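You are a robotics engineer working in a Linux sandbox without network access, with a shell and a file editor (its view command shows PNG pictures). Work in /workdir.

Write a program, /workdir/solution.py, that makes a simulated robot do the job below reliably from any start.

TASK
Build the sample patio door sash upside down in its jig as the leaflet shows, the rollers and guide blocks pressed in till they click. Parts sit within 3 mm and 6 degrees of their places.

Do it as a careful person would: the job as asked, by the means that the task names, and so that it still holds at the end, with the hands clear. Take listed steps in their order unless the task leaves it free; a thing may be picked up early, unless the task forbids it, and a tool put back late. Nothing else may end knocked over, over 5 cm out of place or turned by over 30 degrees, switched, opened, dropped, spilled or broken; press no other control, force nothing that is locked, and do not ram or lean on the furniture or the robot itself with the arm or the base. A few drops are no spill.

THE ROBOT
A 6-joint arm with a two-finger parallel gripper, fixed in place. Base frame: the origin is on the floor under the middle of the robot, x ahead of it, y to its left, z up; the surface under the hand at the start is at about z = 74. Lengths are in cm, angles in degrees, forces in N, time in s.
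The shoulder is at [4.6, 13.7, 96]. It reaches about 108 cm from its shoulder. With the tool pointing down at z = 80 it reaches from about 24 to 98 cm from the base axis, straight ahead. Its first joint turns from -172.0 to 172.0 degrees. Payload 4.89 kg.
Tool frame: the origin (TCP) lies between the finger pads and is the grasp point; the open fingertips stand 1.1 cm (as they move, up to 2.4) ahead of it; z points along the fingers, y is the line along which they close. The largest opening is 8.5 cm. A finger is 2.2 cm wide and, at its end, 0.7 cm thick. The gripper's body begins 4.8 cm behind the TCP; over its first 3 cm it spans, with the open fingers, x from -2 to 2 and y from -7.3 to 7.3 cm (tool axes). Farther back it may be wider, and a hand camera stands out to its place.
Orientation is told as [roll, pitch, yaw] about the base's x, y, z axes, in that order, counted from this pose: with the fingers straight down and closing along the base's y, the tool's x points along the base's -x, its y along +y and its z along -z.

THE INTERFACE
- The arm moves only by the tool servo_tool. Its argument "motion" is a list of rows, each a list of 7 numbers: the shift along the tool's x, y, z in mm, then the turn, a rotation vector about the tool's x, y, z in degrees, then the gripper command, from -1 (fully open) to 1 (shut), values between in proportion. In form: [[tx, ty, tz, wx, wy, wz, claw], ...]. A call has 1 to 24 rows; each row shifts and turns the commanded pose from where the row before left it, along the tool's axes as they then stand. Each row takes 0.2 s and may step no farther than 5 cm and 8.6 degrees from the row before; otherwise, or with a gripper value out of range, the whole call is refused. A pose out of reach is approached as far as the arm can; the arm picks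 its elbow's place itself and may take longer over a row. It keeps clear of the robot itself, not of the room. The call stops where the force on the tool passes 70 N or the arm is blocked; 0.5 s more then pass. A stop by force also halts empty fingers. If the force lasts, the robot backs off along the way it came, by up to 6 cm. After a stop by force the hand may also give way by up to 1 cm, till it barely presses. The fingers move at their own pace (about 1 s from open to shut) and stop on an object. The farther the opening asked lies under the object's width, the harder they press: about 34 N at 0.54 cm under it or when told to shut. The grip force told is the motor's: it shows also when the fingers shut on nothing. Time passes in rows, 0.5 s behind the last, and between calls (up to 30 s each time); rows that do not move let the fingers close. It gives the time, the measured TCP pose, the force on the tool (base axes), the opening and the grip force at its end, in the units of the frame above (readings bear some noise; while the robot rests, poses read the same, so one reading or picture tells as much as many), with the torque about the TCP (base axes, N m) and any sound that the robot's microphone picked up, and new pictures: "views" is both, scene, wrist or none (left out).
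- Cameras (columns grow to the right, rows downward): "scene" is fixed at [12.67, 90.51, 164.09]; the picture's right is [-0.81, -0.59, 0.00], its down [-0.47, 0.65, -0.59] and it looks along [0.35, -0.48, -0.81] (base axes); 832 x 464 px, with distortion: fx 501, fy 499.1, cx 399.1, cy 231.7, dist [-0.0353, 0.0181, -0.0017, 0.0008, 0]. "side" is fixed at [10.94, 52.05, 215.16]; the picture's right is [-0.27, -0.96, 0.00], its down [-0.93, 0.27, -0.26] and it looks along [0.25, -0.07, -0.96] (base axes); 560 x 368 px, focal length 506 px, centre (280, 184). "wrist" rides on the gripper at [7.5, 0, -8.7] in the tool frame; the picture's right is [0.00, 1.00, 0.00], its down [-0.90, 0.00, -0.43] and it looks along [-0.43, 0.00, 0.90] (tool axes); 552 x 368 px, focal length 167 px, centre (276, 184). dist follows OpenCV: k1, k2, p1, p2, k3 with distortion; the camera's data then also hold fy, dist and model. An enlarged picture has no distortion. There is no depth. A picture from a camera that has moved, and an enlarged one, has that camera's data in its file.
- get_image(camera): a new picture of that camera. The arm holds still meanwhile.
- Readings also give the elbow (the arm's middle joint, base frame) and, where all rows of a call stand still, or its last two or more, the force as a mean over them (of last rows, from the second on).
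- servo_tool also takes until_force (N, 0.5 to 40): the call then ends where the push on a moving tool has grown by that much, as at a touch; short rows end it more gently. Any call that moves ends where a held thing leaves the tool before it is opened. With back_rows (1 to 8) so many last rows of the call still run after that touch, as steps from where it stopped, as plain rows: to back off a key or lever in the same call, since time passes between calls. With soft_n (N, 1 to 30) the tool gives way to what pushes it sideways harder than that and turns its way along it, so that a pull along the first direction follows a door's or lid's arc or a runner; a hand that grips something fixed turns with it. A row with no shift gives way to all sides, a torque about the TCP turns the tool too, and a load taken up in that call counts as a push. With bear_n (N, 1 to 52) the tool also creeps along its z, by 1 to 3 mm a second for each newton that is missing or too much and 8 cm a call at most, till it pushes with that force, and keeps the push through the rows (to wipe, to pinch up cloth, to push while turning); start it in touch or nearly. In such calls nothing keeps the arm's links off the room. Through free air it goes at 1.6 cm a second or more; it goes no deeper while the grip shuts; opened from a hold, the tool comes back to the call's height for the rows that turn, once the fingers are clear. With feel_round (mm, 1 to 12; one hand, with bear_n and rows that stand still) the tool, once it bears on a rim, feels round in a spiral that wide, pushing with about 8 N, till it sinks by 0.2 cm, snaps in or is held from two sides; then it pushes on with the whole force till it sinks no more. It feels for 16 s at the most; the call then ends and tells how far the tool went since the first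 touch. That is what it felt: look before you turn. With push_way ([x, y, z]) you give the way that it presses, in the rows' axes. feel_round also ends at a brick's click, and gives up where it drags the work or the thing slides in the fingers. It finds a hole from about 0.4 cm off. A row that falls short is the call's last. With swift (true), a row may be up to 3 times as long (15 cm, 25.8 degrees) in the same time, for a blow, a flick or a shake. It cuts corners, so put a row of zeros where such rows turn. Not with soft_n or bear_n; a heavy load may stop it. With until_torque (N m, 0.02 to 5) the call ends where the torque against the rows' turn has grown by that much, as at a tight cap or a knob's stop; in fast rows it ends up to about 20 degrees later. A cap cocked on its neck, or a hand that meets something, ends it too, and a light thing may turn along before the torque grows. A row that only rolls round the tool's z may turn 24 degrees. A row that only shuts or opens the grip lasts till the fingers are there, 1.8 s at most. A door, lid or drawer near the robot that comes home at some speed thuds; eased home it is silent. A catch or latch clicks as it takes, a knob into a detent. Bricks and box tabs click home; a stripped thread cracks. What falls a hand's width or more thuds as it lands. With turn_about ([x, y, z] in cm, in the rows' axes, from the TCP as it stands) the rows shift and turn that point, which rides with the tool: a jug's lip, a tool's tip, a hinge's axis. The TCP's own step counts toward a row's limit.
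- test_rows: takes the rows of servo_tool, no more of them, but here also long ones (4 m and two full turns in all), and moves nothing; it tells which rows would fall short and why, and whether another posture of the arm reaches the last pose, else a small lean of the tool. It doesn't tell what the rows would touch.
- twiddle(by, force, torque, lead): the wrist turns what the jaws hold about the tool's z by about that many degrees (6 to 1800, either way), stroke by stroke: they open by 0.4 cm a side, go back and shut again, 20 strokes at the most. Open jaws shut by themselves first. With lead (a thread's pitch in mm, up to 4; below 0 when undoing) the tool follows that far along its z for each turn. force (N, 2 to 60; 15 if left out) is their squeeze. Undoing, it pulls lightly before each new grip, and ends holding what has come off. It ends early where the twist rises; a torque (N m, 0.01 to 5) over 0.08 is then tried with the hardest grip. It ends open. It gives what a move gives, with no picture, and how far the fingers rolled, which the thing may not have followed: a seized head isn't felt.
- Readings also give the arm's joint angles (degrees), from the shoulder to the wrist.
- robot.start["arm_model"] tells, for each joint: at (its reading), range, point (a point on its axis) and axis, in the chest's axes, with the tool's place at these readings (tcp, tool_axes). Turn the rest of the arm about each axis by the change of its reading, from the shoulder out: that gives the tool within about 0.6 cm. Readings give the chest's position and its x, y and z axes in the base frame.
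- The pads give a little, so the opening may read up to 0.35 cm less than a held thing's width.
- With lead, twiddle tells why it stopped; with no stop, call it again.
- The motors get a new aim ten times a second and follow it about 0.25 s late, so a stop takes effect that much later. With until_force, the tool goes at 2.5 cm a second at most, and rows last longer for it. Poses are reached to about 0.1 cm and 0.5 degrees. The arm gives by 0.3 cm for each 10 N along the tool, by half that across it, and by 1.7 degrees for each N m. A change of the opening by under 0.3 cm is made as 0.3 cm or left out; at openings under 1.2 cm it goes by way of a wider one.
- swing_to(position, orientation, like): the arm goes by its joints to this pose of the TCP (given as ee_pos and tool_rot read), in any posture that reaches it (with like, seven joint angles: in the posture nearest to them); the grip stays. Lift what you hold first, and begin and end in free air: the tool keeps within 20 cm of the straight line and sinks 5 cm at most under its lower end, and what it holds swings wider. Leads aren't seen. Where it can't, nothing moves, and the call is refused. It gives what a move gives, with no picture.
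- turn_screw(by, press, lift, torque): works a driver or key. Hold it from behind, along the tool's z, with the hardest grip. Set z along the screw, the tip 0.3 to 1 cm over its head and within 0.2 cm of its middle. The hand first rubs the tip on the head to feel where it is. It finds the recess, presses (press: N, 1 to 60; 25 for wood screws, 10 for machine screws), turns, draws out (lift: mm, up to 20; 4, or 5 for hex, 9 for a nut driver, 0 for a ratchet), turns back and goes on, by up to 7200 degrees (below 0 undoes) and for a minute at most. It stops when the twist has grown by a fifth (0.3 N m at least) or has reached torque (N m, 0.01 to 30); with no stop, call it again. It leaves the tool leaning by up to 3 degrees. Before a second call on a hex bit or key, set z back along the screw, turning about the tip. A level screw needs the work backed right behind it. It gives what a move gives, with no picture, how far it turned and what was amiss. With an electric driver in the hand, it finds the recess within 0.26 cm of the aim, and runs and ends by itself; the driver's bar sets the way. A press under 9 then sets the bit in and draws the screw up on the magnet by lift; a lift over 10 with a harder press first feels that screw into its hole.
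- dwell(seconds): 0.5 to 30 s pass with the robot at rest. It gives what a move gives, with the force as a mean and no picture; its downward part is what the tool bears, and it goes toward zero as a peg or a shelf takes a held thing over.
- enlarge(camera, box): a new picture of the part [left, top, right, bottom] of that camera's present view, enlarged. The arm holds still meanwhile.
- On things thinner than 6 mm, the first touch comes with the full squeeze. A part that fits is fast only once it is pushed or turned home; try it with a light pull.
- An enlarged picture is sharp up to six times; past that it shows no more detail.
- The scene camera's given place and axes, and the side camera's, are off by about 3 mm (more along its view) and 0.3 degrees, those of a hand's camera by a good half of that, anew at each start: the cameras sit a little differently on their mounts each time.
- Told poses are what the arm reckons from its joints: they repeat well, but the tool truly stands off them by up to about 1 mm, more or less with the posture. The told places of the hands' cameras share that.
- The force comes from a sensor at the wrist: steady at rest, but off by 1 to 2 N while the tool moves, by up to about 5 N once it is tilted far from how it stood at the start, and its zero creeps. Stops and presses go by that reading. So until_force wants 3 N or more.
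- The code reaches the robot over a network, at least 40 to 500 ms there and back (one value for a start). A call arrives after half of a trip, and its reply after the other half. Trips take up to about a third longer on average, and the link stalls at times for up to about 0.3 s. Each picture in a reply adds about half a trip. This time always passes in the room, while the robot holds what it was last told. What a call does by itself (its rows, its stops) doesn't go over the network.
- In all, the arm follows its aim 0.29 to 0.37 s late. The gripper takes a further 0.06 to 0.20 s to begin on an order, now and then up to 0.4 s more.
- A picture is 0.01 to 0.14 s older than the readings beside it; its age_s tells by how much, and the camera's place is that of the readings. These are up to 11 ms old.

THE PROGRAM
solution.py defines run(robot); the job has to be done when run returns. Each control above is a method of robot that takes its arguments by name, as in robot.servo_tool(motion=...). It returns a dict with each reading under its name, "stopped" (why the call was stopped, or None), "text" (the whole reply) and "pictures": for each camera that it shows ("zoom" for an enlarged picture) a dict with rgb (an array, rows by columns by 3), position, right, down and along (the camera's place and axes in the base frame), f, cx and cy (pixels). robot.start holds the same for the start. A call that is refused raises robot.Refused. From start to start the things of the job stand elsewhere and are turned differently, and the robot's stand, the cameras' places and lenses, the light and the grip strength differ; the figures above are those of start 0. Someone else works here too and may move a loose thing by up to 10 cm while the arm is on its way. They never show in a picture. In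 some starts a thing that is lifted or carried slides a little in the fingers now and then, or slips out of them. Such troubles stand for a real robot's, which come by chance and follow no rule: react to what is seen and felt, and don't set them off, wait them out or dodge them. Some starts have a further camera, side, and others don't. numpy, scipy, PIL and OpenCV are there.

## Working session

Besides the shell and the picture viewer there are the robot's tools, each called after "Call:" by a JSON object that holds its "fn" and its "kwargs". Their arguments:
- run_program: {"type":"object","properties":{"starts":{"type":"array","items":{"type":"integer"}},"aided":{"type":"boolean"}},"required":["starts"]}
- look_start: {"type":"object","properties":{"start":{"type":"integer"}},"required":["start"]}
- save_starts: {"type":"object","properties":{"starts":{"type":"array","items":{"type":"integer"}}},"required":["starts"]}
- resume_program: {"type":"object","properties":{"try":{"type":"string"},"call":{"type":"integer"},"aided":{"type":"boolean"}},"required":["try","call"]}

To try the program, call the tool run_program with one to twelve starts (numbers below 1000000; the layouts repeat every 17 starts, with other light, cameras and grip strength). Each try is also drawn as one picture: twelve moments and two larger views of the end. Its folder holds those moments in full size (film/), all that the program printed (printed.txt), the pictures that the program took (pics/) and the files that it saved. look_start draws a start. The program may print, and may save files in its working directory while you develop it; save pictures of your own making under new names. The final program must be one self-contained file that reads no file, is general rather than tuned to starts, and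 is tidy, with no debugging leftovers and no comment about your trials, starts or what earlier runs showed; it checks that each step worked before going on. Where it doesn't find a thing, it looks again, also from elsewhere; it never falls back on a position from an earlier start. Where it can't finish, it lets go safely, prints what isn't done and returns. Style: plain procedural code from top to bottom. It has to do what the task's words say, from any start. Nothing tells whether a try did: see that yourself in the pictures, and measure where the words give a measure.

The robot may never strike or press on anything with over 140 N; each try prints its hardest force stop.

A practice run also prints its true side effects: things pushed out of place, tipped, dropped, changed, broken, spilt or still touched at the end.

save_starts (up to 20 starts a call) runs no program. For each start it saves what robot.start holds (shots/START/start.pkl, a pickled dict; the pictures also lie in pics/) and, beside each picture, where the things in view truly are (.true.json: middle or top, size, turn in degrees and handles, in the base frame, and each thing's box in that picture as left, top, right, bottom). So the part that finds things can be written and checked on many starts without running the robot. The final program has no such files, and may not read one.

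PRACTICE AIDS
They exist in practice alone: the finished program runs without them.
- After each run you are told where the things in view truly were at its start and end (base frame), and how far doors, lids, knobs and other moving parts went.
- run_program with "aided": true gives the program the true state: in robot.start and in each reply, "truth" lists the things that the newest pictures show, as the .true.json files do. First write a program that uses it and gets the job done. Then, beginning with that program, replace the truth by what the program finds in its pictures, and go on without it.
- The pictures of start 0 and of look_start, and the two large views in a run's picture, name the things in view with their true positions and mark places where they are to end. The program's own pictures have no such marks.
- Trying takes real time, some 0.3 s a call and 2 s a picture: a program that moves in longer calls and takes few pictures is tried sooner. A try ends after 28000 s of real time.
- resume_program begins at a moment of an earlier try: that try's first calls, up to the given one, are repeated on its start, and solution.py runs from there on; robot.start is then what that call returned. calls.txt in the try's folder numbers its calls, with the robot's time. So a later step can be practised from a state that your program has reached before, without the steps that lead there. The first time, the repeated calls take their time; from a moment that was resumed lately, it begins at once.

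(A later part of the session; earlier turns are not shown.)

```bash
cd /workdir; cat src/d_survey.py; cat dev/ed.py dev/ev.sh dev/build.py
```

```text
# ---------------------------------------------------------------- finding the bench

BENCH_DEPTH, BENCH_WIDTH = 48, 84
BENCH_TINT = np.array([0.05, -0.2])


def tints(image):
    """Brightness, red over green and blue over green, all as logarithms."""
    logs = np.log(image + 10)
    return np.stack([logs.mean(-1), logs[..., 0] - logs[..., 1], logs[..., 2] - logs[..., 1]], -1)


def grid(pose, half_x, half_y, cell):
    x, y = np.meshgrid(*[np.arange(-half + cell / 2, half, cell) for half in (half_x, half_y)], indexing='ij')
    return apply(pose, np.stack([x, y, 0 * x], -1))


def find_bench(view):
    """The pose of the middle of the beige bench top; its x points to the wall."""
    outline = np.zeros((BENCH_DEPTH + 8, BENCH_WIDTH + 8), 'f4')
    outline[4:-4, 4:-4] = 1
    front, sides = np.zeros_like(outline), np.zeros_like(outline)
    front[3:5, 4:-4] = 0.5 / BENCH_WIDTH
    sides[4:-4, [3, 4, -5, -4]] = 0.25 / BENCH_DEPTH
    patch = outline / outline.sum() - 0.5 * (1 - outline) / (1 - outline).sum()
    best = (-np.inf, None)
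    for yaw in range(-15, 16, 3):
        points = grid(frame((60, 0, world.top), (0, 0, yaw)), 70, 120, 1)
        seen = tints(sample(view.image, project(view, points)))
        beige = np.nan_to_num(np.exp(-(((seen[..., 1:] - BENCH_TINT) / 0.11) ** 2).sum(-1) / 2)).astype('f4')
        steps = [np.minimum(np.nan_to_num(norm(np.gradient(seen, axis=k), axis=-1)), 0.15).astype('f4') for k in (0, 1)]
        score = cv2.filter2D(beige, -1, patch) + cv2.filter2D(steps[0], -1, 2 * front) + cv2.filter2D(steps[1], -1, 2 * sides)
        if score.max() > best[0]:
            best = (score.max(), frame(points.reshape(-1, 3)[score.argmax()] - [0.5, 0.5, 0], (0, 0, yaw)))
    note('bench', float(best[0]), show(best[1]))  #DEV
    return best[1]


def refine_bench(views):
    bench = part_of(kind_of('bench', (BENCH_DEPTH, BENCH_WIDTH, 0), rim(rectangle(BENCH_DEPTH / 2, BENCH_WIDTH / 2), 0.01), 'beige', []), None)
    fits = [fit_pose(bench, world.bench @ frame((x, 0, 0)), views, (1, 1, 0, 0, 0, 0.1), (1, 0.5, 0.3)) for x in (-1.5, 0, 1.5)]
    return max(fits, key=lambda fit: fit.evidence).pose


def keep_out_around(bench):
    """The wall, and the room that things on the neighbouring benches may take up."""
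    back, side = BENCH_DEPTH / 2, BENCH_WIDTH / 2
    boxes = [box((back - 0.5, back + 40), (-200, 200), (-70, 150))]
    for sign in (-1, 1):
        boxes += [box((-back, back), sign * np.array([side + 2.5, side + 60]), (0, 11)),
                  box((4, back), sign * np.array([side + 6, side + 60]), (0, 33))]
    return bench @ np.array(boxes)


def looking(eye, target, yaw):
    """The tool pose with the camera at eye and the fingers parallel to its line of sight to the target."""
    sight = unit(target - eye)
    lean = unit(np.cross([0, 0, -1], sight)) * np.degrees(np.arccos(-sight[2]))
    return frame(eye, lean) @ turned(z=yaw) @ POINTING_DOWN @ frame(-NOMINAL_MOUNT[:3, 3])


def usable(poses, carried, around, margin):
    joints, reached = joints_for(poses)
    boxes = arm_boxes(joints[reached], carried)
    reached[reached] = (clearance(boxes, around) > margin) & (off_bench(boxes) > margin)
    return reached


def look_from(eye, target, yaw, zoom=1.75):
    """A picture of the target from the nearest spot to eye that the arm can get to, or None."""
    inward = unit((arm.shoulder - eye) * [1, 1, 0])
    shifts = sorted((inward * back + [0, 0, up] for back in range(0, 40, 3) for up in range(0, 20, 3)), key=norm)
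    poses = np.array([looking(eye + shift, target, yaw) for shift in shifts])
    for pose in poses[usable(poses, carried_boxes(), obstacles(), 2.5)][:3]:
        if route(arm.aim, pose, carried_boxes(), obstacles()):
            travel(pose)
            return photo(zoom, target if zoom > 1.75 else None)
    return None


def survey_views(shift):
    """Pictures of the whole bench from a row of spots before it and a row above it."""
    spots = [(-25, -28), (6, -30), (6, -6), (-25, -4), (-25, 20), (5, 18), (2, 38), (-25, 40)]
    ends = apply(world.bench, [(0, -30, 0), (0, 30, 0)])
    if norm(ends - arm.aim[:3, 3], axis=1).argmin():
        spots.reverse()
    return with_colours([look_from(apply(world.bench, (x + shift, y - shift, 42)), apply(world.bench, (-5, 0.8 * y, 0)), 0)
                         for x, y in spots])


def calibrate(views):
    """Finds how the hand's camera really sits, from pictures of the jig with the hand turned different ways."""
    solids = [blockers(view, world.jig) for view in views]
    jig = fit_pose(world.jig, world.jig.pose, views[-4:], FLAT, (0.7, 0.5)).pose

    def poses(values):
        return frame(values[:3], values[3:6]), jig @ frame(values[6:9], (0, 0, values[9]))

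    def layout(values):
        error, pose = poses(values)
        return [(view, view.told @ error, JIG.shape, pose, s) for view, s in zip(views, solids)]

    def attempt(x, y):
        return fit_edges(layout, [0.1] * 3 + [0.15] * 3 + [1, 1, 0.03, 3], (0.4, 0.3, 0.25, 0.15, 0.1, 0.1), np.r_[x, y, np.zeros(8)])

    values, fits = max(itertools.starmap(attempt, [(0, 0), *rectangle(0.25, 0.25)]), key=lambda fit: fit[1].mean())
    note('calibration', values, float(fits.mean()))  #DEV
    arm.mount_error, world.jig.pose = poses(values)


def calibrate_scene(view, things):
    """Finds how the fixed camera really looks, from things whose places are known. Tells whether they fit."""
    solids = [blockers(view, thing) for thing in things]

    def error(values):
        return frame(values[:3], values[3:])

    def layout(values):
        return [(view, view.told @ error(values), thing.kind.shape, thing.pose, s) for thing, s in zip(things, solids)]

    tries = [fit_edges(layout, [0.1, 0.1, 0.15, 0.3, 0.3, 0.1], (0.5, 0.3, 0.2, 0.12), np.r_[0, 0, 0, x, y, 0])
             for x, y in itertools.product((-0.6, -0.3, 0, 0.3, 0.6), repeat=2)]
    values, fits = max(tries, key=lambda fit: fit[1].mean())
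    note('scene calibration', values, float(fits.mean()), len(fits))  #DEV
    world.scene_error = error(values)
    return fits.mean() > 0.4 and len(fits) > 60


# ---------------------------------------------------------------- finding things on the bench

CELL = 0.25
SLICE = (BENCH_DEPTH / 2 + 3, BENCH_WIDTH / 2 + 9)
FLAT = (1, 1, 0, 0, 0, 8)


def ramp(values, low, high):
    return np.clip((values - low) / (high - low), 0, 1)


def against_bench(view):
    """The tints of a view, less those of the bare bench nearby."""
    seen = tints(cv2.GaussianBlur(view.image, (0, 0), 0.8))
    on_bench = sample(seen, project(view, grid(world.bench, 23, 41, 0.5))).reshape(-1, 3)
    on_bench = on_bench[norm(on_bench[:, 1:] - BENCH_TINT, axis=1) < 0.2]
    seen -= np.median(on_bench if len(on_bench) > 50 else seen.reshape(-1, 3), 0)
    for _ in range(2):
        small = seen[2::4, 2::4]
        bare = np.exp(-((small / [0.25, 0.035, 0.05]) ** 2).sum(-1, keepdims=True)).astype('f4')
        drift = cv2.GaussianBlur(small * bare, (0, 0), 10) / (cv2.GaussianBlur(bare, (0, 0), 10)[..., None] + 0.02)
        seen -= cv2.resize(drift, seen.shape[1::-1])
    return seen


def colour_maps(view):
    """For each colour, how well a pixel goes with it: 1 if it has it, 0 on the bench, 0.4 on other things."""
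    light, red, blue = against_bench(view).transpose(2, 0, 1)
    dark = ramp(3 * (red + blue) - light, 0.5, 0.75) * ramp(light, -0.25, -0.4)
    neutral = ramp(blue - red / 2, 0.05, 0.11)
    silver = neutral * ramp(light, -0.75, -0.55)
    maps = dict(dark=dark, silver=silver, white=silver * ramp(light, -0.3, -0.05), grey=silver * ramp(light, 0.2, 0),
                wood=ramp(red - blue, 0.12, 0.22) * ramp(light, -1.1, -0.8))
    other = 0.4 * np.max([neutral, *maps.values()], 0)
    return {colour: np.maximum(share, other).astype('f4') for colour, share in maps.items()}


def with_colours(views):
    """The views that could be taken, each with its maps of colours."""
    return [Record(**vars(view), colours=colour_maps(view)) for view in views if view]


def covered(view, boxes):
    """The pixels that some boxes take up."""
    mask = np.zeros(view.image.shape[:2], 'u1')
    camera = camera_of(view)
    corners = np.array(list(itertools.product((-1, 1), repeat=3)))
    lattice = np.array([a + (b - a) * k / 8 for a, b in itertools.combinations(corners, 2) if norm(a - b) == 2 for k in range(9)])
    for some_box in boxes:
        points = apply(some_box, lattice)
        points = points[(points - camera[:3, 3]) @ camera[:3, 2] > 1]
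        if len(points):
            cv2.fillConvexPoly(mask, cv2.convexHull(np.round(project(view, points)).astype('i4')), 1)
    return cv2.dilate(mask, np.ones((3, 3))) > 0


def unexplained(view, colour, things):
    """A view's map of a colour, with gaps where the robot and some things are."""
    return np.where(covered(view, [*view.robot, *(t.pose @ b for t in things for b in t.kind.boxes)]), np.nan, view.colours[colour])


def colour_slice(views, maps, height):
    """How well all views agree on a colour, over a plane at some height above the bench."""
    points = grid(raised(world.bench, height), *SLICE, CELL)
    corners = points[[0, 0, -1, -1], [0, -1, 0, -1]]
    cells = np.array([[0, 0], [1, 0], [0, 1], [1, 1]]) * (np.array(points.shape[1::-1]) - 1)
    logs = []
    for view, share in zip(views, maps):
        camera = camera_of(view)
        lens = np.array([[view.focal[0], 0, view.centre[0]], [0, view.focal[1], view.centre[1]], [0, 0, 1]])
        warp = np.linalg.lstsq(np.c_[cells, np.ones(4)], apply(inv(camera), corners) @ lens.T, rcond=None)[0].T
        logs.append(np.log(0.08 + cv2.warpPerspective(share, warp, points.shape[1::-1], borderValue=np.nan,
                                                      flags=cv2.INTER_LINEAR | cv2.WARP_INVERSE_MAP)))
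    count = np.isfinite(logs).sum(0)
    return np.where(count > 0, np.exp((np.nansum(logs, 0) + 0.5 * np.log(0.3)) / (count + 0.5)) - 0.08, 0).astype('f4')


def rectangles_in(plane, half, yaws, wanted, open_sides=(0, 1, 2, 3)):
    """Where rectangles of a size stand out from a slice: (score, pose on the bench), best first."""
    span = int(norm(plane.shape)) + 1
    inner = np.maximum(np.round((np.array(half) - 0.2) / CELL).astype(int), 1)
    near = inner + 3
    far = near + 3
    strips = [(near[0], far[0], -inner[1], inner[1]), (-far[0], -near[0], -inner[1], inner[1]),
              (-inner[0], inner[0], near[1], far[1]), (-inner[0], inner[0], -far[1], -near[1])]
    peaks, edge = [], far.max()
    for yaw in yaws:
        warp = cv2.getRotationMatrix2D((span / 2 - 0.5, span / 2 - 0.5), yaw, 1)
        warp[:, 2] += np.array(plane.shape[::-1]) / 2 - span / 2
        sums = cv2.integral(np.pad(cv2.warpAffine(plane, warp, (span, span), flags=cv2.INTER_LINEAR | cv2.WARP_INVERSE_MAP), edge),
                            sdepth=cv2.CV_32F)

        def mean(top, bottom, left, right):
            a, b, c, d = (sums[edge + i:edge + i + span, edge + j:edge + j + span] for i in (top, bottom) for j in (left, right))
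            return (a - b - c + d) / ((bottom - top) * (right - left))

        sides = np.array([mean(*strips[k]) for k in open_sides])
        score = mean(-inner[0], inner[0], -inner[1], inner[1]) - 0.5 * (sides.max(0) + sides.mean(0))
        for _ in range(wanted):
            _, best, _, (column, row) = cv2.minMaxLoc(score)
            cv2.circle(score, (column, row), int(max(inner.min() * 2, inner.max(), 6)), -1, -1)
            peaks.append((best, world.bench @ turned(z=yaw) @ frame(np.array([row - span / 2, column - span / 2, 0]) * CELL)))
    chosen = []
    for score, pose in sorted(peaks, key=lambda peak: -peak[0]):
        if score > 0.15 and all(norm(pose[:3, 3] - other[:3, 3]) > max(min(half), 0.5 * max(half), 1.5) for _, other in chosen):
            chosen.append((score, pose))
    return chosen[:wanted]


def part_of(kind, pose):
    return Record(kind=kind, pose=pose, built=False, doubtful=False, merit=0, shifts=0)


def same_pose(kind, a, b, distance=0.5, angle=10):
    return any((apart(a, b @ turn) < (distance, angle)).all() for turn in kind.alike)


def resting_ways(kind):
    """Turns that bring each axis of a thing up, leaving out those that make no difference."""
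    if kind in (JIG, HOLDER):
        return [turned()]
    return [turned(), turned(x=90), turned(y=90)][:2 if kind.half[0] == kind.half[1] else 3]


def standing(kind, way, foot):
    """The pose of a thing that stands in a way on a spot."""
    return foot @ frame((0, 0, np.abs(way[2, :3]) @ kind.half)) @ way


def on_wheel(kind, pose):
    return kind is ROLLER and pose[2, 2] < -0.5


def nearest_way(kind, pose):
    """The way of standing on a face that is most like a pose."""
    return max((way for way in FACES_UP if not on_wheel(kind, way)), key=lambda way: way[2, :3] @ pose[2, :3])


def settled(kind, pose):
    """The pose on the bench that is most like a pose."""
    way = nearest_way(kind, pose)
    return standing(kind, way, level(pose @ inv(way), world.top))


def underside(kind, pose):
    return apply(pose, kind.shape.edges[:, 0])[:, 2].min()


def flips(kind, pose, slack=0.01):
    """The pose of a thing, and the different ones in which it takes up the same room, give or take slack."""
    half, poses = extent(kind.bulk), [pose]
    for turn in [] if kind in (JIG, HOLDER) else CUBE_TURNS:
        other = pose @ frame(kind.bulk[:3, 3]) @ turn @ frame(-kind.bulk[:3, 3])
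        other = raised(other, lowest(pose @ kind.bulk[None]) - lowest(other @ kind.bulk[None]))
        fills = np.abs(extent(turn @ kind.bulk) - half).max() < slack
        if fills and underside(kind, other) > world.top - 0.7 and not any(same_pose(kind, other, p) for p in poses):
            poses.append(other)
    return poses


def colour_at(point, colour, views):
    shares = [sample(view.colours[colour], project(view, point)[None, None])[0, 0] for view in views]
    return np.mean([share for share in shares if np.isfinite(share)] or [0])


def best_fit(thing, poses, views, spread, reaches):
    """The best fit of a thing from several first guesses, whichever way round it is.

    A roller's wheel has to show its colour. The seal looks much the same upside down, which is the less likely way.
    """
    def worth(fit):
        wheel = colour_at(apply(fit.pose, (0, 0, 1.2)), 'wood', views) if thing.kind is ROLLER else 1
        inverted = thing.kind is SEAL and fit.pose[2, 2] < -0.5
        return fit.evidence - abs(fit.evidence) * (0.7 * (1 - wheel) + 0.22 * inverted)

    rough = max((fit_pose(thing, pose, views, spread, reaches[:-1]) for pose in poses), key=lambda fit: fit.evidence)
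    return max((fit_pose(thing, pose, views, spread, reaches[1:]) for pose in flips(thing.kind, rough.pose)), key=worth)


def candidates(kind, way, views, maps, wanted):
    """Things of a kind that may be resting in a way, each with a merit."""
    bulk = standing(kind, way, np.eye(4)) @ kind.bulk
    half = extent(bulk)
    plane = colour_slice(views, maps, bulk[2, 3] + half[2] - 0.15)
    period = 90 if half[0] == half[1] else 180
    spots = rectangles_in(plane, half[:2], np.arange(0, period, np.clip(np.degrees(0.4 / half[:2].max()), 2, 12)), wanted)
    if half[:2].max() < 1.3 * half[:2].min() < 3:
        nudges = [turned(z=yaw) for yaw in range(0, period, 30)]
    else:
        nudges = [frame(np.eye(3)[half[:2].argmin()] * shift) for shift in (0, -0.45, 0.45)]
        nudges += [turned(z=yaw) for yaw in (-3, 3) if half[:2].max() > 4]
    upright_pane = kind is PANE and way[2, 2] > 0.5
    if upright_pane:
        spots += [(0.8, t.pose) for t in world.things if t.kind is HOLDER]
        spots += [(score, raised(spot, BOARD)) for score, spot in spots]
        nudges = [frame((shift, 0, 0), (lean, 0, 0)) for shift in (0, -0.8, 0.8) for lean in (-2, 2)]
    found = []
    for score, spot in spots:
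        thing = part_of(kind, spot)
        poses = [standing(kind, way, spot @ nudge @ frame(bulk[:3, 3] * [-1, -1, 0])) for nudge in nudges]
        fit = best_fit(thing, poses, views, (1, 1, 0, 2, 2, 8) if upright_pane else FLAT, (0.6, 0.35, 0.2))
        thing.pose, thing.quality, thing.merit = fit.pose, fit.quality, score * fit.quality ** 2
        if abs(apply(inv(world.bench), fit.pose[:3, 3])[0]) < BENCH_DEPTH / 2 - 0.3:
            found.append(thing)
    return found


def missing(kind):
    return dict((k.name, count) for k, count in STOCK)[kind.name] - sum(t.kind is kind for t in world.things)


def search(kinds, views):
    """Adds to the known things those of the kinds that the views show."""
    for _ in range(2):
        maps = {kind.name: [unexplained(view, kind.colour, world.things) for view in views] for kind in kinds if missing(kind)}
        found = [thing for kind in kinds if missing(kind) for way in resting_ways(kind)
                 for thing in candidates(kind, way, views, maps[kind.name], missing(kind) + 1)]
        count = len(world.things)
        for thing in sorted(found, key=lambda t: -t.merit):
            taken = [t.pose @ t.kind.boxes for t in world.things if {t.kind.name, thing.kind.name} != {PANE.name, HOLDER.name}]
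            free = clearance((thing.pose @ thing.kind.boxes)[None], np.concatenate(taken))[0] > -0.3
            if free and thing.merit > .04: note('   cand', thing.kind.name, show(thing.pose), float(thing.quality), float(thing.merit), missing(thing.kind))  #DEV
            if free and missing(thing.kind) and thing.quality > 0.42 and thing.merit > 0.08:
                thing.doubtful = thing.quality < 0.55 and thing.kind not in (JIG, HOLDER)
                world.things.append(thing)
        if len(world.things) == count:
            break


def find_leaflet(views):
    """The leaflet in a list, which is empty if the views do not show it."""
    plane = colour_slice(views, [view.colours['silver'] for view in views], 0.5)
    leaflet = part_of(LEAFLET, world.bench)
    for score, spot in rectangles_in(plane, (1.5, 21), np.arange(-30, 31, 2), 4, open_sides=(1, 3)):
        fit = fit_pose(leaflet, spot @ frame((-1.5, 0, 0)), views, FLAT, (1.5, 1, 0.6, 0.3))
        if abs(apply(inv(world.bench), fit.pose[:3, 3])[0]) < BENCH_DEPTH / 2 - 5 and score * fit.quality > leaflet.merit:
            leaflet.pose, leaflet.merit = fit.pose, score * fit.quality
    return [leaflet] if leaflet.merit > 0.1 else []


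# ---------------------------------------------------------------- finding parts that have fallen

FREE = (0.5, 0.5, 0.5, 8, 8, 8)


def skin_of(kind):
    """Spots on the faces that have a part's colour, and their normals, scaled by each spot's share of the outline."""
    spots, normals = [], []
    for face in (some_box @ turn for some_box in kind.opaque[:1 if kind is ROLLER else None] for turn in FACES_UP):
        half = norm(face[:3, :2], axis=0)
        steps = [(np.arange(count) + 0.5) / count * 2 - 1 for count in np.clip(np.round(half / 0.35), 1, 10)]
        on_face = apply(face, list(itertools.product(*steps, [1])))
        spots += [*on_face]
        normals += [unit(face[:3, 2]) * half.prod() / len(on_face)] * len(on_face)
    return np.array(spots), 4 * np.array(normals) / norm(normals, axis=1).sum()


def stray_colour(kind, views):
    """For each view, where a part's colour shows against the bench, the jig or the holder and is not accounted for."""
    things, top = [t for t in world.things if t.kind.colour != 'wood'], world.bench @ box((-24, 24), (-42, 42), (-0.1, 0))
    return [np.where(covered(view, [top]), unexplained(view, kind.colour, things), np.nan) for view in views]


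def stray_spots(kind, views):
    """The few spots on or a little over the bench that have a part's colour from all sides."""
    heights, maps = (0.6, 1.6, 2.8, 4.2, 6), stray_colour(kind, views)
    shares = np.array([cv2.blur(colour_slice(views, maps, height), (4, 4)) for height in heights]).ravel()
    points = np.array([grid(raised(world.bench, height), *SLICE, CELL) for height in heights]).reshape(-1, 3)
    spots = []
    while len(spots) < 3 and shares.max() > 0.4:
        spots.append(points[shares.argmax()])
        shares[norm((points - spots[-1])[:, :2], axis=1) < 1.5 + kind.half.max()] = 0
    return spots


def best_covers(kind, spot, views, guess):
    """The poses at a spot in which a part's outline best covers its colour, found by trial, and how well they do."""
    spots, normals = skin_of(kind)
    maps = [np.nan_to_num(2 * share - 1, nan=-0.1) for share in stray_colour(kind, views)]
    chance = np.random.default_rng(0)
    levers = np.sqrt((spots ** 2).sum(1).mean() - (spots ** 2).mean(0))

    def cover(turns, places):
        points = spots @ turns.transpose(0, 2, 1) + places[:, None]
        sunk = np.maximum(world.top - points[..., 2].min(1), 0)
        points[..., 2] += sunk[:, None]
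        places[:, 2] += sunk
        areas = np.array([np.einsum('pij,pi->pj', turns, unit(camera_of(view)[:3, 3] - places)) @ normals.T for view in views]).clip(0)
        return (areas * [sample(share, project(view, points), 0) for view, share in zip(views, maps)]).sum(2).mean(0)

    turns = Rotation.from_quat(chance.normal(size=(4000, 4))).as_matrix()
    places = spot - np.einsum('pij,pj->pi', turns, chance.choice(spots, 4000)) + chance.normal(0, 0.4, (4000, 3))
    if guess:
        turns[0], places[0] = guess.pose[:3, :3], guess.pose[:3, 3]
    best = cover(turns, places).argsort()[-12:]
    for noise in np.geomspace(0.6, 0.06, 14):
        steps = chance.normal(0, noise, (12, 50, 6)) * (np.arange(50) > 0)[:, None]
        turns = turns[best].repeat(50, 0) @ Rotation.from_rotvec(steps[..., 3:].reshape(-1, 3) / levers).as_matrix()
        places = (places[best, None] + 0.6 * steps[..., :3]).reshape(-1, 3)
        covers = cover(turns, places)
        best = covers.reshape(12, 50).argmax(1) + 50 * np.arange(12)
    best = best[np.argsort(-covers[best])[:6]]
    return [np.r_[np.c_[turns[k], places[k]], [[0, 0, 0, 1]]] for k in best], covers[best[0]]


def could_rest(kind, pose):
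    """Whether a part at a pose is over the bench, stands on something and is not inside anything."""
    gaps = [clearance((pose @ kind.boxes)[None], t.pose @ t.kind.boxes)[0] for t in world.things]
    over_bench = (np.abs(apply(inv(world.bench), pose[:3, 3])[:2]) < (BENCH_DEPTH / 2 + 0.5, BENCH_WIDTH / 2 + 3)).all()
    return over_bench and min(gaps) > -0.8 - 0.2 * kind.half.max() and min(*gaps, underside(kind, pose) - world.top) < 0.7


def locate(kind, spot, views, guess=None):
    """A part at a spot in whatever pose fits best. It lies flat on the bench if it nearly does."""
    poses, cover = best_covers(kind, spot, views, guess)
    thing = part_of(kind, poses[0])
    fit = best_fit(thing, poses, views, FREE, (0.5, 0.3, 0.2, 0.12))
    flat = settled(kind, fit.pose)
    if (apart(flat, fit.pose) < (0.8, 20)).all():
        flat = best_fit(thing, [flat], views, FLAT, (0.5, 0.3, 0.2, 0.12))
        fit = flat if flat.quality > 0.9 * fit.quality else fit
    thing.pose, thing.quality, thing.merit = fit.pose, fit.quality, max(cover, 0) * fit.quality * could_rest(kind, fit.pose)
    note('   locate', kind.name, len(views), show(fit.pose), 'cover', float(cover), 'q', float(fit.quality), fit.count, 'merit', float(thing.merit), versus(thing, fit.pose))  #DEV
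    return thing


def views_round(spot, large):
    """Close pictures of a spot from the sides from which it can be seen."""
    solids = [solid_of(t.pose @ b) for t in world.things for b in t.kind.boxes]
    eyes = [spot + (32 if large else 24) * turned(z=yaw)[:3, :3] @ unit(np.array([0.7, 0, 1])) for yaw in range(0, 360, 45)]
    eyes = [eye for eye in eyes if not hidden(spot[None] + [0, 0, 0.5], eye, solids)[0]]
    eyes = [spot + [0, 0, 30]] + eyes[::2 if len(eyes) > 5 else 1]
    return with_colours([look_from(eye, spot, 0, 1.8 if large else 3) for eye in eyes])


def find_fallen(views):
    """Takes a close look at the parts that are in doubt, and at spots where a missing part may lie in any pose."""
    checked = []
    for _ in range(8):
        guesses = [t for t in world.things if t.doubtful]
        guesses = guesses or [locate(kind, spot, views) for kind, _ in STOCK[2:] if missing(kind) for spot in stray_spots(kind, views)]
        guesses = [t for t in guesses if t.doubtful or (t.merit > 0.03 and all(apart(t.pose, pose)[0] > 2 for pose in checked))]
        if not guesses:
            return
        guess = max(guesses, key=lambda t: t.merit)
        checked.append(guess.pose)
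        world.things = others(guess)
        unseen = box((-24, 24), (-42, 42), (0, 14 if missing(STILE) or missing(PANE) else 4))
        world.keep_out = np.array([*world.keep_out, *guess.pose @ guess.kind.boxes, world.bench @ unseen])
        close = views_round(guess.pose[:3, 3], guess.kind.half.max() > 3)
        world.keep_out = keep_out_around(world.bench)
        spot = apply(guess.pose, guess.kind.opaque[0][:3, 3])
        found = [locate(kind, spot, close, guess) for kind, _ in STOCK[2:] if missing(kind) and close]
        best = max(found, key=lambda t: t.merit, default=None)
        if best and best.merit > (0.12 if best.quality > 0.5 else 0.2):
            world.things.append(best)
def sub(f,a,b):
    f='/workdir/src/'+{'T':'f_task','G':'e_grasp','S':'d_survey','A':'b_arm','V':'c_vision','P':'a_parts','M':'a_geometry'}.get(f,f)+'.py'
    s=open(f).read(); assert s.count(a)==1,(f,a,s.count(a)); open(f,'w').write(s.replace(a,b))
#!/bin/bash
# events of a run, from the first trouble on
for d in "$@"; do echo "== $d"; grep -nE 'STEP|TROUBLE|survey|stopped' $d/o.txt | grep -v 'changed by as much' | sed -e 's/  */ /g' -e 's/\[[0-9]*\] //' | awk '/STEP/{if(!t){last=$0;next}} /TROUBLE|stopped/{if(!t&&last)print last; t=3} /STEP/{t--} {print}' | cut -c1-${W:-170} | head -${N:-24}; done
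import sys,glob,re
final='--final' in sys.argv; args=[a for a in sys.argv[1:] if not a.startswith('--')]
out='solution.py'
for a in sys.argv:
    if a.startswith('--out='): out=a[6:]
src=''.join(open(f).read() for f in sorted(glob.glob('/workdir/src/*.py')))
if final: src=''.join(l for l in src.splitlines(True) if not l.rstrip().endswith('#DEV'))
else: src+=open('/workdir/dev/hooks.py').read()+''.join('\n\n'+open(a).read() for a in args)
open('/workdir/'+out,'w').write(src); compile(src,out,'exec'); print(out,len(src.splitlines()),'lines')
```

```bash
cd /workdir; cp -r src dev/src_050; grep -nE 'STEP|TROUBLE|ENTRY|MISS|scene cal|hold|placed|PRESS|SLIDE|look' runs/050_start6/o.txt | sed -e 's/  */ /g' | cut -c1-230 | head -60; cat dev/m_res.py dev/m_one.py
```

```text
23:[25] STEP pane pane 12.27 pick [60.14 39.33 87.64] [155.8 42.2 -96.5] place [58.49 37.78 90.75] [180. -45. 90.] 0.60 0.00 True
35:[27] scene calibration [-0. -0.01 0.02 0.17 -0.04 0. ] 0.79 54
41:[27] ENTRY pane 0.66
43:[28] scene calibration [-0.02 0.01 -0. -0.19 -0.26 0. ] 0.87 8
45:[28] MISS -0.10 short 0
49:[28] placed pane [-0.02 -0. 1.1 ] [-0.2 -0.03 -0.25] 0.62 57 ERR [ 0.06 0.3 -0.91] yaw 89.8/-180.0 tilt 0.2/90
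53:[28] TROUBLE the arm was stopped on its way
67:[29] STEP pane pane 0.85 pick [58.56 42.37 91.36] [179.8 -0. 90. ] place [58.48 42.5 90.26] [-180. 0. 90.1] 0.60 0.00 True
71:[29] look pane [58.4 42.38 84.99] [-0.2 -0. 89. ] [1.] 0.32 41 shift [0.18 0.99] ERR [ 68.2 -46.32 84.69] yaw 89.0/46.0 tilt 0.2/90
72:[29] TROUBLE the pane is not where it was
93:[36] TROUBLE no pane was found
114:[43] TROUBLE no pane was found
135:[50] TROUBLE no pane was found
156:[57] TROUBLE no pane was found
177:[64] TROUBLE no pane was found
198:[70] TROUBLE no pane was found
def run(the_robot):
    import glob, pickle
    here = np.array(the_robot.start['ee_pos'])
    for path in RESUME:
        resume(the_robot, path)
        if norm(arm.aim[:3, 3] - here) < 0.5: break
    else: raise SystemExit('no dump fits')
    if not hasattr(world, 'whole_view'):
        world.whole_view = view_of(robot.get_image(camera='scene')['pictures']['scene'], False)
    try:
        body()
    except (Trouble, robot.Refused) as trouble:
        print('Stopped:', trouble)
    stand_down()
    print('left', [step.name for step in STEPS if step.name not in world.built])
RESUME=['/workdir/runs/043_start%d/s_%d.pkl'%a for a in ((0,178),(1,170),(3,165),(4,173),(2,183),(8,175),(9,183),(6,149),(7,145))]
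def body():
    world.bench[0,3]=world.jig.pose[0,3]+3.03; world.keep_out = keep_out_around(world.bench)
    n=len(world.built)
    global steps_left
    old=steps_left
    steps_left=lambda: old() if len(world.built)==n else []
    build()
```

```bash
cd /workdir; sed -n 1,68p runs/050_start6/o.txt | sed -e 's/  */ /g' | cut -c1-230; grep -h 'STEP pane' runs/04[0-2]_*/o.txt | sed -e 's/  */ /g' | cut -c1-200 | awk '{print $5, $10,$11,$12, $17,$18,$19}' | sort | uniq -c | sort -k2 -n | tail -40
```

```text
[17] servo 2 [0.13 0.43] t292.4 [56.15, 58.91, 110.73] [-0.4, -0.2, 90.0] F[0.3, 0.8, -0.9] w0.0 
[17] servo 15 [0.1 0.43] t296.1 [40.78, 76.98, 112.62] [-4.7, -32.7, 1.5] F[-0.3, 3.2, -1.7] w0.0 
[17] servo 6 [0.14 0.47] t298.1 [58.49, 69.56, 108.59] [5.2, -9.3, -0.3] F[0.2, 0.7, -0.5] w0.0 
[17] servo 5 [0.11 0.31] t300.0 [64.02, 57.12, 107.34] [-1.0, -0.1, 0.2] F[0.3, 0.2, -1.0] w0.0 
[17] servo 7 [0.11 0.1 ] t302.1 [43.21, 64.92, 112.18] [-10.7, -29.3, 2.8] F[-0.2, 3.2, -2.4] w0.0 
[17] servo 7 [0.09 0.35] t304.3 [43.27, 41.57, 112.09] [-4.5, -30.0, 1.3] F[-0.5, 3.1, -1.9] w0.0 
[17] servo 9 [0.06 0.46] t307.0 [69.42, 39.41, 106.18] [-3.4, 9.3, -0.2] F[0.4, -0.1, 0.0] w0.0 
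[17] servo 7 [0.06 0.25] t309.1 [69.45, 16.47, 106.18] [2.8, 9.3, 0.4] F[0.5, -0.6, -0.1] w0.0 
[17] servo 8 [0.14 0.3 ] t311.5 [43.26, 18.25, 112.01] [2.2, -30.0, -0.6] F[-0.2, 2.5, -2.0] w0.0 
[20] cand pane [57.25 66.32 81.49] [ 3.5 1.2 109.9] 0.29 0.07 1
[20] cand pane [57.28 66.32 80.69] [ 3.6 1.1 109.3] 0.28 0.06 1
[22] locate pane 8 [57.74 43.54 81.07] [158.4 0.9 -79.3] cover 0.13 q 0.49 926 merit 0.06 ERR [ 0.24 -2.26 -2.03] yaw -79.3/-170.0 tilt 21.6/90
[23] locate pane 8 [57.52 45.75 83.12] [ 89.9 72.3 -169.6] cover 0.37 q 0.64 1044 merit 0.23 ERR [ 0.02 -0.05 0.02] yaw -169.6/-170.0 tilt 90.0/90
[24] locate pane 8 [59.14 58.43 83.61] [ 4.5 -5.9 -71. ] cover -0.02 q 0.34 680 merit 0.00 ERR [ 1.64 12.63 0.51] yaw -71.0/-170.0 tilt 7.4/90
[24] servo 11 [0.15 0.31] t321.3 [64.93, 45.88, 104.37] [0.1, -0.3, 0.0] F[0.4, 0.2, -0.5] w0.0 
[24] servo 4 [0.12 0.22] t323.0 [69.02, 40.1, 102.76] [15.7, 10.7, 1.7] F[-0.4, -0.2, 0.8] w0.0 
[24] servo 8 [0.13 0.18] t325.3 [62.26, 55.75, 102.66] [-27.6, -7.4, 1.9] F[-0.3, 2.6, -1.3] w0.0 
[24] servo 8 [0.12 0.3 ] t327.8 [50.22, 45.8, 106.44] [0.1, -35.3, 0.0] F[-0.7, 2.8, -1.7] w0.0 
[24] servo 9 [0.11 0.32] t330.3 [64.99, 32.48, 102.25] [35.1, -0.3, 0.1] F[-0.6, -0.7, 0.6] w0.0 
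[25] locate pane 5 [57.51 45.81 83.12] [ 90.5 72.3 -169.2] cover 0.38 q 0.64 992 merit 0.24 ERR [0.01 0.01 0.02] yaw -169.2/-170.0 tilt 89.8/90
[25] survey: missing [] [('stile', 'ERR [-0.71 -0.04 -0.11] yaw 89.7/90.0 tilt 0.0/4'), ('stile', 'ERR [-1.11 0.04 -0.11] yaw -90.2/-90.0 tilt 0.0/9')]
[25] DUMP 176 pane
[25] STEP pane pane 12.27 pick [60.14 39.33 87.64] [155.8 42.2 -96.5] place [58.49 37.78 90.75] [180. -45. 90.] 0.60 0.00 True
[25] servo 1 [0.1 0.43] t333.0 [65.0, 32.48, 102.25] [35.0, -0.4, 0.2] F[-0.3, -0.6, 0.8] w2.6 
[26] servo 13 [0.08 0.28] t336.2 [63.22, 33.5, 93.73] [23.9, -42.3, 83.8] F[0.4, -1.8, 2.7] w2.6 
[26] servo 3 [0.09 0.22] t337.4 [63.22, 33.51, 93.74] [23.9, -42.2, 83.7] F[0.4, -1.6, 2.2] w2.6 
[26] servo 19 {'until_force': 8} [0.1 0.22] t341.9 [60.18, 39.42, 87.67] [23.9, -42.2, 83.7] F[0.2, -2.3, 2.6] w2.6 
[26] servo 1 [0.1 0.15] t343.3 [60.16, 39.41, 87.69] [24.1, -42.1, 83.6] F[-0.4, -2.0, 3.0] w0.59 
[26] servo 4 [0.1 0.37] t344.8 [60.09, 39.42, 90.65] [23.8, -42.0, 83.8] F[0.4, -2.2, 0.6] w0.59 
[26] servo 1 [0.13 0.31] t345.7 [58.19, 37.75, 91.5] [23.8, -42.1, 83.7] F[1.0, -1.6, 1.6] w0.59 
[26] servo 4 {'until_force': 12} [0.1 0.22] t348.9 [53.63, 34.67, 93.11] [27.5, -40.0, 77.3] F[0.6, -1.4, 0.3] w0.59 
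[26] servo 24 [0.07 0.41] t354.4 [52.85, 33.56, 104.04] [31.1, 33.4, -36.0] F[0.2, 0.0, 0.2] w0.59 
[26] servo 13 [0.13 0.28] t357.6 [58.44, 37.89, 105.52] [0.4, 45.1, -89.7] F[0.4, -0.4, 0.7] w0.59 
[26] servo 3 [0.09 0.27] t358.9 [58.51, 37.85, 105.59] [0.2, 44.8, -90.0] F[0.3, 0.0, 0.7] w0.59 
[27] scene calibration [-0. -0.01 0.02 0.17 -0.04 0. ] 0.79 54
[27] base stile [0. 0. 0.] 0.00 0.00 1 ERR [-0.01 -0.04 -0.01] yaw 89.7/90.0 tilt 0.0/0
[27] base stile [-0.02 -0. 0. ] 0.00 0.90 36 ERR [-0.03 0.04 -0.01] yaw -90.2/-90.0 tilt 0.0/0
[27] servo 1 [0.09 0.39] t361.2 [58.49, 37.83, 104.98] [0.0, 45.4, -90.1] F[0.4, -0.8, 0.0] w0.59 
[27] servo 3 [0.06 0.2 ] t362.5 [58.47, 37.82, 104.31] [0.1, 45.2, -90.0] F[0.3, -0.6, 0.1] w0.59 
[27] servo 12 {'until_force': 5} [0.1 0.2] t365.5 [58.43, 37.83, 102.89] [0.1, 45.2, -90.0] F[0.7, -0.2, 1.1] w0.59 
[27] ENTRY pane 0.66
[27] servo 5 {'until_force': 5} [0.14 1.18] t367.1 [58.43, 37.79, 101.88] [0.2, 46.2, -89.9] F[0.5, -0.9, 4.8] w0.59 
[28] scene calibration [-0.02 0.01 -0. -0.19 -0.26 0. ] 0.87 8
[28] servo 23 {'until_force': 10} [0.19 0.78] t373.8 [58.48, 37.62, 90.65] [0.1, 45.8, -90.0] F[0.3, -6.1, 5.4] w0.59 
[28] MISS -0.10 short 0
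[28] servo 1 [0.33 1.18] t375.8 [58.48, 37.49, 90.72] [0.1, 46.2, -90.0] F[0.3, -0.5, 1.6] w1.79 
[28] servo 7 [0.09 0.62] t377.9 [58.48, 34.36, 94.56] [0.3, 45.6, -89.9] F[0.1, 0.0, 1.2] w1.79 
[28] servo 3 [0.1 0.07] t379.1 [58.46, 34.37, 94.56] [0.0, 45.1, -90.0] F[0.3, -0.5, 0.9] w1.79 
[28] placed pane [-0.02 -0. 1.1 ] [-0.2 -0.03 -0.25] 0.62 57 ERR [ 0.06 0.3 -0.91] yaw 89.8/-180.0 tilt 0.2/90
[28] servo 1 [0.06 0.04] t380.4 [58.46, 34.37, 94.56] [0.0, 45.1, -90.0] F[0.4, -0.6, 0.9] w0.59 
[28] servo 3 [0.23 0.97] t381.7 [58.67, 35.63, 96.13] [-2.3, 39.5, -90.9] F[0.9, -1.7, 4.9] w0.59 
[28] servo 3 {'until_force': 12} [0. 0.] t383.4 [58.92, 37.11, 95.99] [-4.2, 28.6, -91.4] F[1.1, -3.6, 1.5] w0.59 stopped in row 3: the force on the tool changed by as much as was asked; the commanded pos 
[28] TROUBLE the arm was stopped on its way
[28] DUMP 202 pane upset
[28] servo 2 [0.06 0.3 ] t384.5 [58.87, 37.11, 100.02] [-4.2, 28.9, -91.4] F[0.7, -0.7, -0.9] w0.59 
[28] servo 16 [0.28 0.4 ] t388.5 [46.93, 14.75, 111.1] [8.0, -25.1, -1.9] F[-0.7, 1.9, -2.1] w0.59 
[28] servo 8 [0.31 0.7 ] t390.9 [70.2, 12.82, 105.81] [9.6, 10.6, 0.9] F[-0.2, -0.6, -1.2] w0.59 
[28] servo 8 [0.04 0.69] t393.2 [70.54, 35.07, 105.92] [4.4, 11.4, 0.4] F[-0.1, -0.2, -1.1] w0.59 
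[29] servo 8 [0.09 0.51] t395.6 [46.99, 38.05, 111.34] [1.6, -25.6, -0.5] F[-0.6, 2.5, -3.2] w0.59 
[29] servo 7 [0.22 0.58] t397.7 [47.06, 61.35, 111.55] [-4.8, -25.3, 0.8] F[-0.1, 2.4, -3.4] w0.59 
[29] servo 7 [0.25 0.62] t400.7 [66.77, 54.25, 106.89] [4.3, 4.6, 0.1] F[-0.2, -0.6, -1.3] w0.59 
[29] servo 5 [0.34 0.73] t403.3 [61.24, 66.65, 108.32] [10.2, -4.8, -0.5] F[0.7, 0.4, -2.5] w0.59 
[29] servo 6 [0.44 0.77] t405.2 [45.22, 75.95, 112.16] [-2.4, -27.9, 0.2] F[-0.2, 2.5, -3.2] w0.59 
[29] refit pane 0.51 ERR [ 8.58 -33.13 -15.61] yaw 90.0/178.0 tilt 0.2/27
[29] survey: missing [] []
[29] DUMP 219 pane
[29] STEP pane pane 0.85 pick [58.56 42.37 91.36] [179.8 -0. 90. ] place [58.48 42.5 90.26] [-180. 0. 90.1] 0.60 0.00 True
[29] servo 1 [0.41 0.84] t407.1 [45.25, 75.94, 112.12] [-2.3, -27.9, 0.2] F[-0.1, 3.0, -1.6] w2.6 heard: thud
      1 0.98 [-177.5 -0.1 -70.2] [180. 0. -90.2]
      1 1.00 [-177.6 0. -89.9] [180. 0. -89.6]
      1 1.02 [177.3 0.1 90.1] [180. 0. 90.2]
      1 1.06 [177.4 0.1 89.9] [-180. 0. 89.8]
      1 1.16 [177.1 0.2 99.7] [180. 0. 90.1]
      1 1.16 [177.3 0.2 99.9] [180. 0. 90.3]
      1 1.26 [177.2 0.2 83.3] [180. 0. 90.]
      1 1.61 [177.4 -14.9 93.5] [180. -15. 90.4]
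      1 1.62 ] [177.3 -14.9 90.21] [180. -15.
      1 1.63 [177. -14.9 87.2] [180. -15. 89.9]
      1 1.64 ] [177.3 -15. 90.21] [180. -15.
      1 1.92 [177.5 -14.8 93.3] ] [180. -15.
      1 1.97 [177.2 -14.8 90.2] [180. -15. 90.]
      1 2.05 [177. -14.9 86. 90.19] [180. -15.
      1 2.12 [177.3 -14.9 86.1] [180. -15. 89.8]
      1 2.19 [177.6 -15. 58.5] [180. -15. 90.5]
      1 2.23 [177.4 -14.9 81.6] [180. -15. 90.3]
      1 2.46 [177.2 -14.8 97.4] ] [180. -15.
      1 3.24 [177.1 -29.8 92.1] [-180. -30. 90.1]
      1 3.25 ] [177.2 -29.9 90.11] [180. -30.
      1 3.55 [176.9 -29.9 83.2] [180. -30. 90.3]
      1 5.77 ] [176.6 -44.9 90.51] [180. -45.
      1 7.12 [176.4 -44.9 93.6] [180. -45. 89.9]
      1 7.13 [177. -45.2 94. 90.74] [180. -45.
```

```bash
cd /workdir; for d in runs/03[5-9]_* runs/04[0-2]_*; do [ -f $d/o.txt ] || continue; s=$(grep -m1 'STEP pane' $d/o.txt | sed -e 's/.*place//' -e 's/  */ /g' | cut -c1-50); c=$(grep 'scene calibration' $d/o.txt | sed -e 's/.*\] //' | tr '\n' ';' | cut -c1-60); h=$(grep 'hold pane' $d/o.txt | head -1 | sed -e 's/  */ /g' | cut -c1-80); echo "$(basename $d) $s | $c | $h"; done
```

```text
035_start51  [58.46 42.42 90.27] [180. 0. -90.] 0.60 0.00 True | 0.81 862;0.80 886; | [27] hold pane [-0.01 0.01 -0.15] [ 0.1 0.16 -0.23] 0.72 235 ERR [-0.04 -0.02 0.
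035_start52  [58.54 47.38 90.22] [180. -15. 89.9] 0.60 0.00 Tr | 0.75 686;0.74 698; | [25] hold pane [-0.02 0.03 0. ] [-0.02 0.21 -0.28] 0.70 250 ERR [ 0.11 0.08 -0.0
035_start53  [63.55 32.62 90.25] [180. 0. -89.8] 0.60 0.00 Tru | 0.71 870;0.70 891; | [25] hold pane [-0.01 0.04 0.02] [ 0.15 -0.37 -0.39] 0.66 244 ERR [ 0.03 0.07 -0
035_start54  [73.41 31.96 90.12] [180. -30. 90.1] 0.60 0.00 Tr | 0.82 470;0.80 485; | [26] hold pane [ 0.17 0.01 -0.01] [-0. 0.14 0.02] 0.73 61 ERR [-0.06 0.07 0.14] 
035_start55  [63.56 37.07 90.22] [180. -15. 90.2] 0.60 0.00 Tr | 0.76 912;0.75 908; | [25] hold pane [ 0.06 0.02 -0.04] [-0.09 0.16 -0.35] 0.71 249 ERR [ 0.06 -0.03 -
035_start56  [73.49 46.14 90.54] [180. -45. 90.2] 0.60 0.00 Tr | 0.76 887;0.75 915; | [26] hold pane [0.15 0. 0.09] [-0.01 -0.31 -0.31] 0.74 256 ERR [-0.05 0.02 -0.08
035_start57  [58.67 42.54 90.27] [180. 0. -90.] 0.60 0.00 True | 0.75 666;0.74 664; | [38] hold pane [ 0.03 0.03 -0.05] [ 0.12 -0.48 -0.39] 0.69 240 ERR [0.1 0.11 0.1
035_start58  [63.5 32.57 90.3 ] [180. 0. 89.9] 0.60 0.00 True | 0.83 849;0.84 860; | [25] hold pane [-0.14 0.03 -0.08] [-0.11 0.23 -0.26] 0.73 245 ERR [ 0.06 -0.11 0
036_start59  [73.54 37.27 90.2 ] [180. -15. 90.5] 0.60 0.00 Tr |  | 
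036_start60  [63.65 37.51 90.23] [180. 0. 89.9] 0.60 0.00 True |  | 
036_start61  [68.57 37.12 90.18] [180. -15. 90.1] 0.60 0.00 Tr |  | 
036_start62  [68.55 42.3 90.17] [180. -15. 90.5] 0.60 0.00 Tru |  | 
036_start63  [68.57 37.41 90.25] [180. -15. 90.1] 0.60 0.00 Tr |  | 
036_start64  [68.66 46.03 90.51] [180. -45. 89.6] 0.60 0.00 Tr |  | 
036_start65  [63.5 37.2 90.21] [180. -15. 89.8] 0.60 0.00 True |  | 
036_start66  [78.56 31.9 90.13] [180. -30. 89.9] 0.60 0.00 Tru |  | 
038_start67  [63.57 37.24 90.19] [180. -15. 89.6] 0.60 0.00 Tr | 0.81 623;0.82 633; | [47] hold pane [ 0.08 -0.02 -0.13] [-0. 0.04 0.19] 0.66 243 ERR [-0.02 -0. 0.46]
038_start73  [73.47 46.17 91.09] [180. -30. 90.] 0.60 0.00 Tru | 0.78 893;0.78 898; | [26] hold pane [-0.08 0.04 0.35] [-0.04 -0.05 -0.34] 0.71 264 ERR [ 0.07 -0.15 -
038_start75  [63.49 32.69 90.27] [180. 0. -89.8] 0.60 0.00 Tru | 0.79 841;0.79 867; | [29] hold pane [-0.12 0.05 0.14] [ 0.12 -0.15 -0.22] 0.68 246 ERR [-0.01 0.21 0.
038_start76  [73.55 37.19 90.22] [180. -15. 90.4] 0.60 0.00 Tr | 0.75 893;0.75 884; | [23] hold pane [0.04 0.02 0.08] [-0.07 0.13 -0.31] 0.71 240 ERR [ 0.09 -0.09 -0.
038_start77  [63.67 37.53 90.28] [180. 0. 89.9] 0.60 0.00 True | 0.81 816;0.81 846; | [26] hold pane [-0.11 0.01 -0.05] [-0.1 0.16 -0.28] 0.73 250 ERR [ 0.13 -0.11 -0
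038_start78  [68.54 37.29 90.16] [180. -15. 90.1] 0.60 0.00 Tr | 0.73 650;0.74 684; | [25] hold pane [ 0.16 0.01 -0.11] [-0.12 -0.06 -0.24] 0.69 242 ERR [0.02 0.09 0.
038_start79  |  | 
038_start80  [68.43 37.31 90.19] [180. -15. 89.9] 0.60 0.00 Tr | 0.76 183;0.79 156;0.78 175;0.78 156;0.78 175;0.79 158;0.78 1 | [23] hold pane [-0.03 0.02 -0. ] [ 0. -0. -0.01] 0.84 37 ERR [-0.08 -0.02 -0.07]
039_start79  |  | 
040_start77  |  | 
041_start81  [68.6 45.74 90.74] [180. -45. 90.3] 0.60 0.00 Tru | 0.75 856;0.76 853; | [28] hold pane [0.21 0.01 0.23] [-0.03 -0.21 -0.47] 0.73 267 ERR [ 0.13 -0.05 0.
041_start82  [63.44 37.32 90.2 ] [180. -15. 90.2] 0.60 0.00 Tr | 0.80 842;0.80 851; | [29] hold pane [-0.12 0.04 0.06] [-0.07 0.26 -0.3 ] 0.73 245 ERR [-0.03 -0.01 -0
041_start83  [78.47 32.08 90.07] [180. -30. 90.3] 0.60 0.00 Tr | 0.69 742;0.67 754; | [29] hold pane [-0.17 0.04 -0.22] [-0.02 -0.43 -0.37] 0.72 241 ERR [-0.06 0.13 -
041_start84  [63.47 37.35 90.21] [180. -15. 90.1] 0.60 0.00 Tr | 0.82 656;0.81 639; | [33] hold pane [ 0.18 -0. -0.02] [-0.06 -0.07 -0.26] 0.70 257 ERR [-0.03 0.25 0.
041_start85  [58.59 42.69 90.26] [180. 0. -89.6] 0.60 0.00 Tru | 0.00 1;0.00 1; | 
041_start86  [58.57 47.35 90.19] [180. -15. 89.8] 0.60 0.00 Tr | 0.85 674;0.84 668; | [33] hold pane [0.04 0.04 0.09] [-0.04 0.05 -0.39] 0.71 252 ERR [ 0.03 0.02 -0.0
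041_start87  [63.53 32.45 90.25] [180. 0. 90.3] 0.60 0.00 True | 0.79 806;0.79 844; | [29] hold pane [-0.13 0.04 0.06] [-0.06 -0.08 -0.07] 0.67 244 ERR [ 0.06 -0.12 -
041_start88  [73.58 32.02 90.08] [-180. -30. 90.1] 0.60 0.00 T | 0.81 796;0.80 796; | [29] hold pane [ 0.09 -0.01 0.18] [0.03 0.17 0.24] 0.69 137 ERR [-0.01 0.09 0.14
041_start89  [63.52 37.15 90.21] [180. -15. 90.] 0.60 0.00 Tru | 0.80 911;0.80 916; | [28] hold pane [-0.27 0.01 -0.01] [-0.09 -0.02 -0.24] 0.70 246 ERR [ 0.02 -0.16 
041_start90  [73.53 46.09 90.51] [180. -45. 89.7] 0.60 0.00 Tr | 0.78 858;0.78 871; | [28] hold pane [0.14 0.01 0.11] [-0.01 0.19 -0.22] 0.71 264 ERR [ 0.02 -0.05 -0.
041_start91  [58.57 42.53 90.25] [180. 0. -90.2] 0.60 0.00 Tru | 0.71 667;0.70 674; | [30] hold pane [-0.02 0.02 -0.02] [ 0.15 -0.02 -0.19] 0.66 230 ERR [ 0.06 -0.03 
041_start92  [63.48 32.51 90.24] [-180. 0. 89.8] 0.60 0.00 Tru | 0.77 857;0.77 881; | [30] hold pane [-0.01 0.03 0. ] [-0.1 0.16 -0.22] 0.68 240 ERR [ 0. -0.06 0. ] y
042_start100  [78.49 31.9 90.11] [180. -30. 89.9] 0.60 0.00 Tru | 0.79 748;0.78 761; | [31] hold pane [-0.23 0.04 0.05] [-0.05 0.27 -0.32] 0.70 249 ERR [ 0.05 -0.12 -0
042_start101  [63.56 37.12 90.25] [180. -15. 89.9] 0.60 0.00 Tr | 0.77 652;0.76 655; | [30] hold pane [0.05 0.05 0.04] [-0.02 -0.15 -0.12] 0.70 241 ERR [ 0.07 -0.03 0.
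042_start102  [58.35 42.57 90.22] [180. 0. 90.2] 0.60 0.00 True | 0.78 869;0.77 885; | [35] hold pane [-0.05 0. 0.02] [-0.15 0.19 -0.25] 0.68 232 ERR [-0.08 -0.08 -0.0
042_start103  [58.54 47.12 90.19] [180. -15. 89.9] 0.60 0.00 Tr | 0.80 699;0.79 693; | [31] hold pane [0. 0.04 0.02] [-0.05 0.36 -0.29] 0.70 249 ERR [ 0.17 -0.15 -0.05
042_start104  [63.39 32.56 90.22] [180. 0. 90.1] 0.60 0.00 True | 0.81 892;0.81 900; | [30] hold pane [0.01 0.02 0.03] [-0.12 0.12 -0.37] 0.70 247 ERR [-0.02 0.01 -0.0
042_start93  [73.49 37.35 90.23] [180. -15. 90.3] 0.60 0.00 Tr | 0.74 829;0.74 856; | [43] hold pane [ 0.14 0. -0.03] [-0.05 -0.22 -0.3 ] 0.71 253 ERR [ 0.03 0.09 -0.
042_start94  [63.62 37.58 90.26] [180. 0. 90.] 0.60 0.00 True | 0.82 810;0.81 831; | [31] hold pane [-0.04 0.05 0.07] [-0.07 0.07 -0.16] 0.72 253 ERR [ 0.16 0.01 -0.
042_start95  [68.52 37.28 90.2 ] [180. -15. 90.2] 0.60 0.00 Tr | 0.78 626;0.78 629; | [32] hold pane [0.06 0.02 0.09] [-0.1 0.16 -0.29] 0.69 250 ERR [ 0.08 0.03 -0.06
042_start96  [68.4 42.27 90.19] [180. -15. 90.5] 0.60 0.00 Tru | 0.78 852;0.77 884; | [42] hold pane [ 0.11 0.01 -0.06] [-0.07 0.04 -0.35] 0.73 248 ERR [-0.05 -0.02 -
042_start97  [68.45 37.29 90.21] [180. -15. 90.] 0.60 0.00 Tru | 0.78 713;0.76 721; | [30] hold pane [0.24 0.01 0.05] [-0.09 0.18 -0.35] 0.70 243 ERR [-0.04 0.07 -0. 
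042_start98  [68.54 46.2 90.55] [180. -45. 89.9] 0.60 0.00 Tru | 0.78 846;0.78 856; | [30] hold pane [0.01 0.02 0.07] [-0.08 -0.26 -0.21] 0.74 258 ERR [ 0.05 -0.05 -0
042_start99  [63.58 37.16 90.18] [180. -15. 90.4] 0.60 0.00 Tr | 0.79 615;0.79 523; | [30] hold pane [-0.33 0.01 -0.17] [-0.01 -0.01 -0.26] 0.76 102 ERR [ 0.01 -0.01 
```

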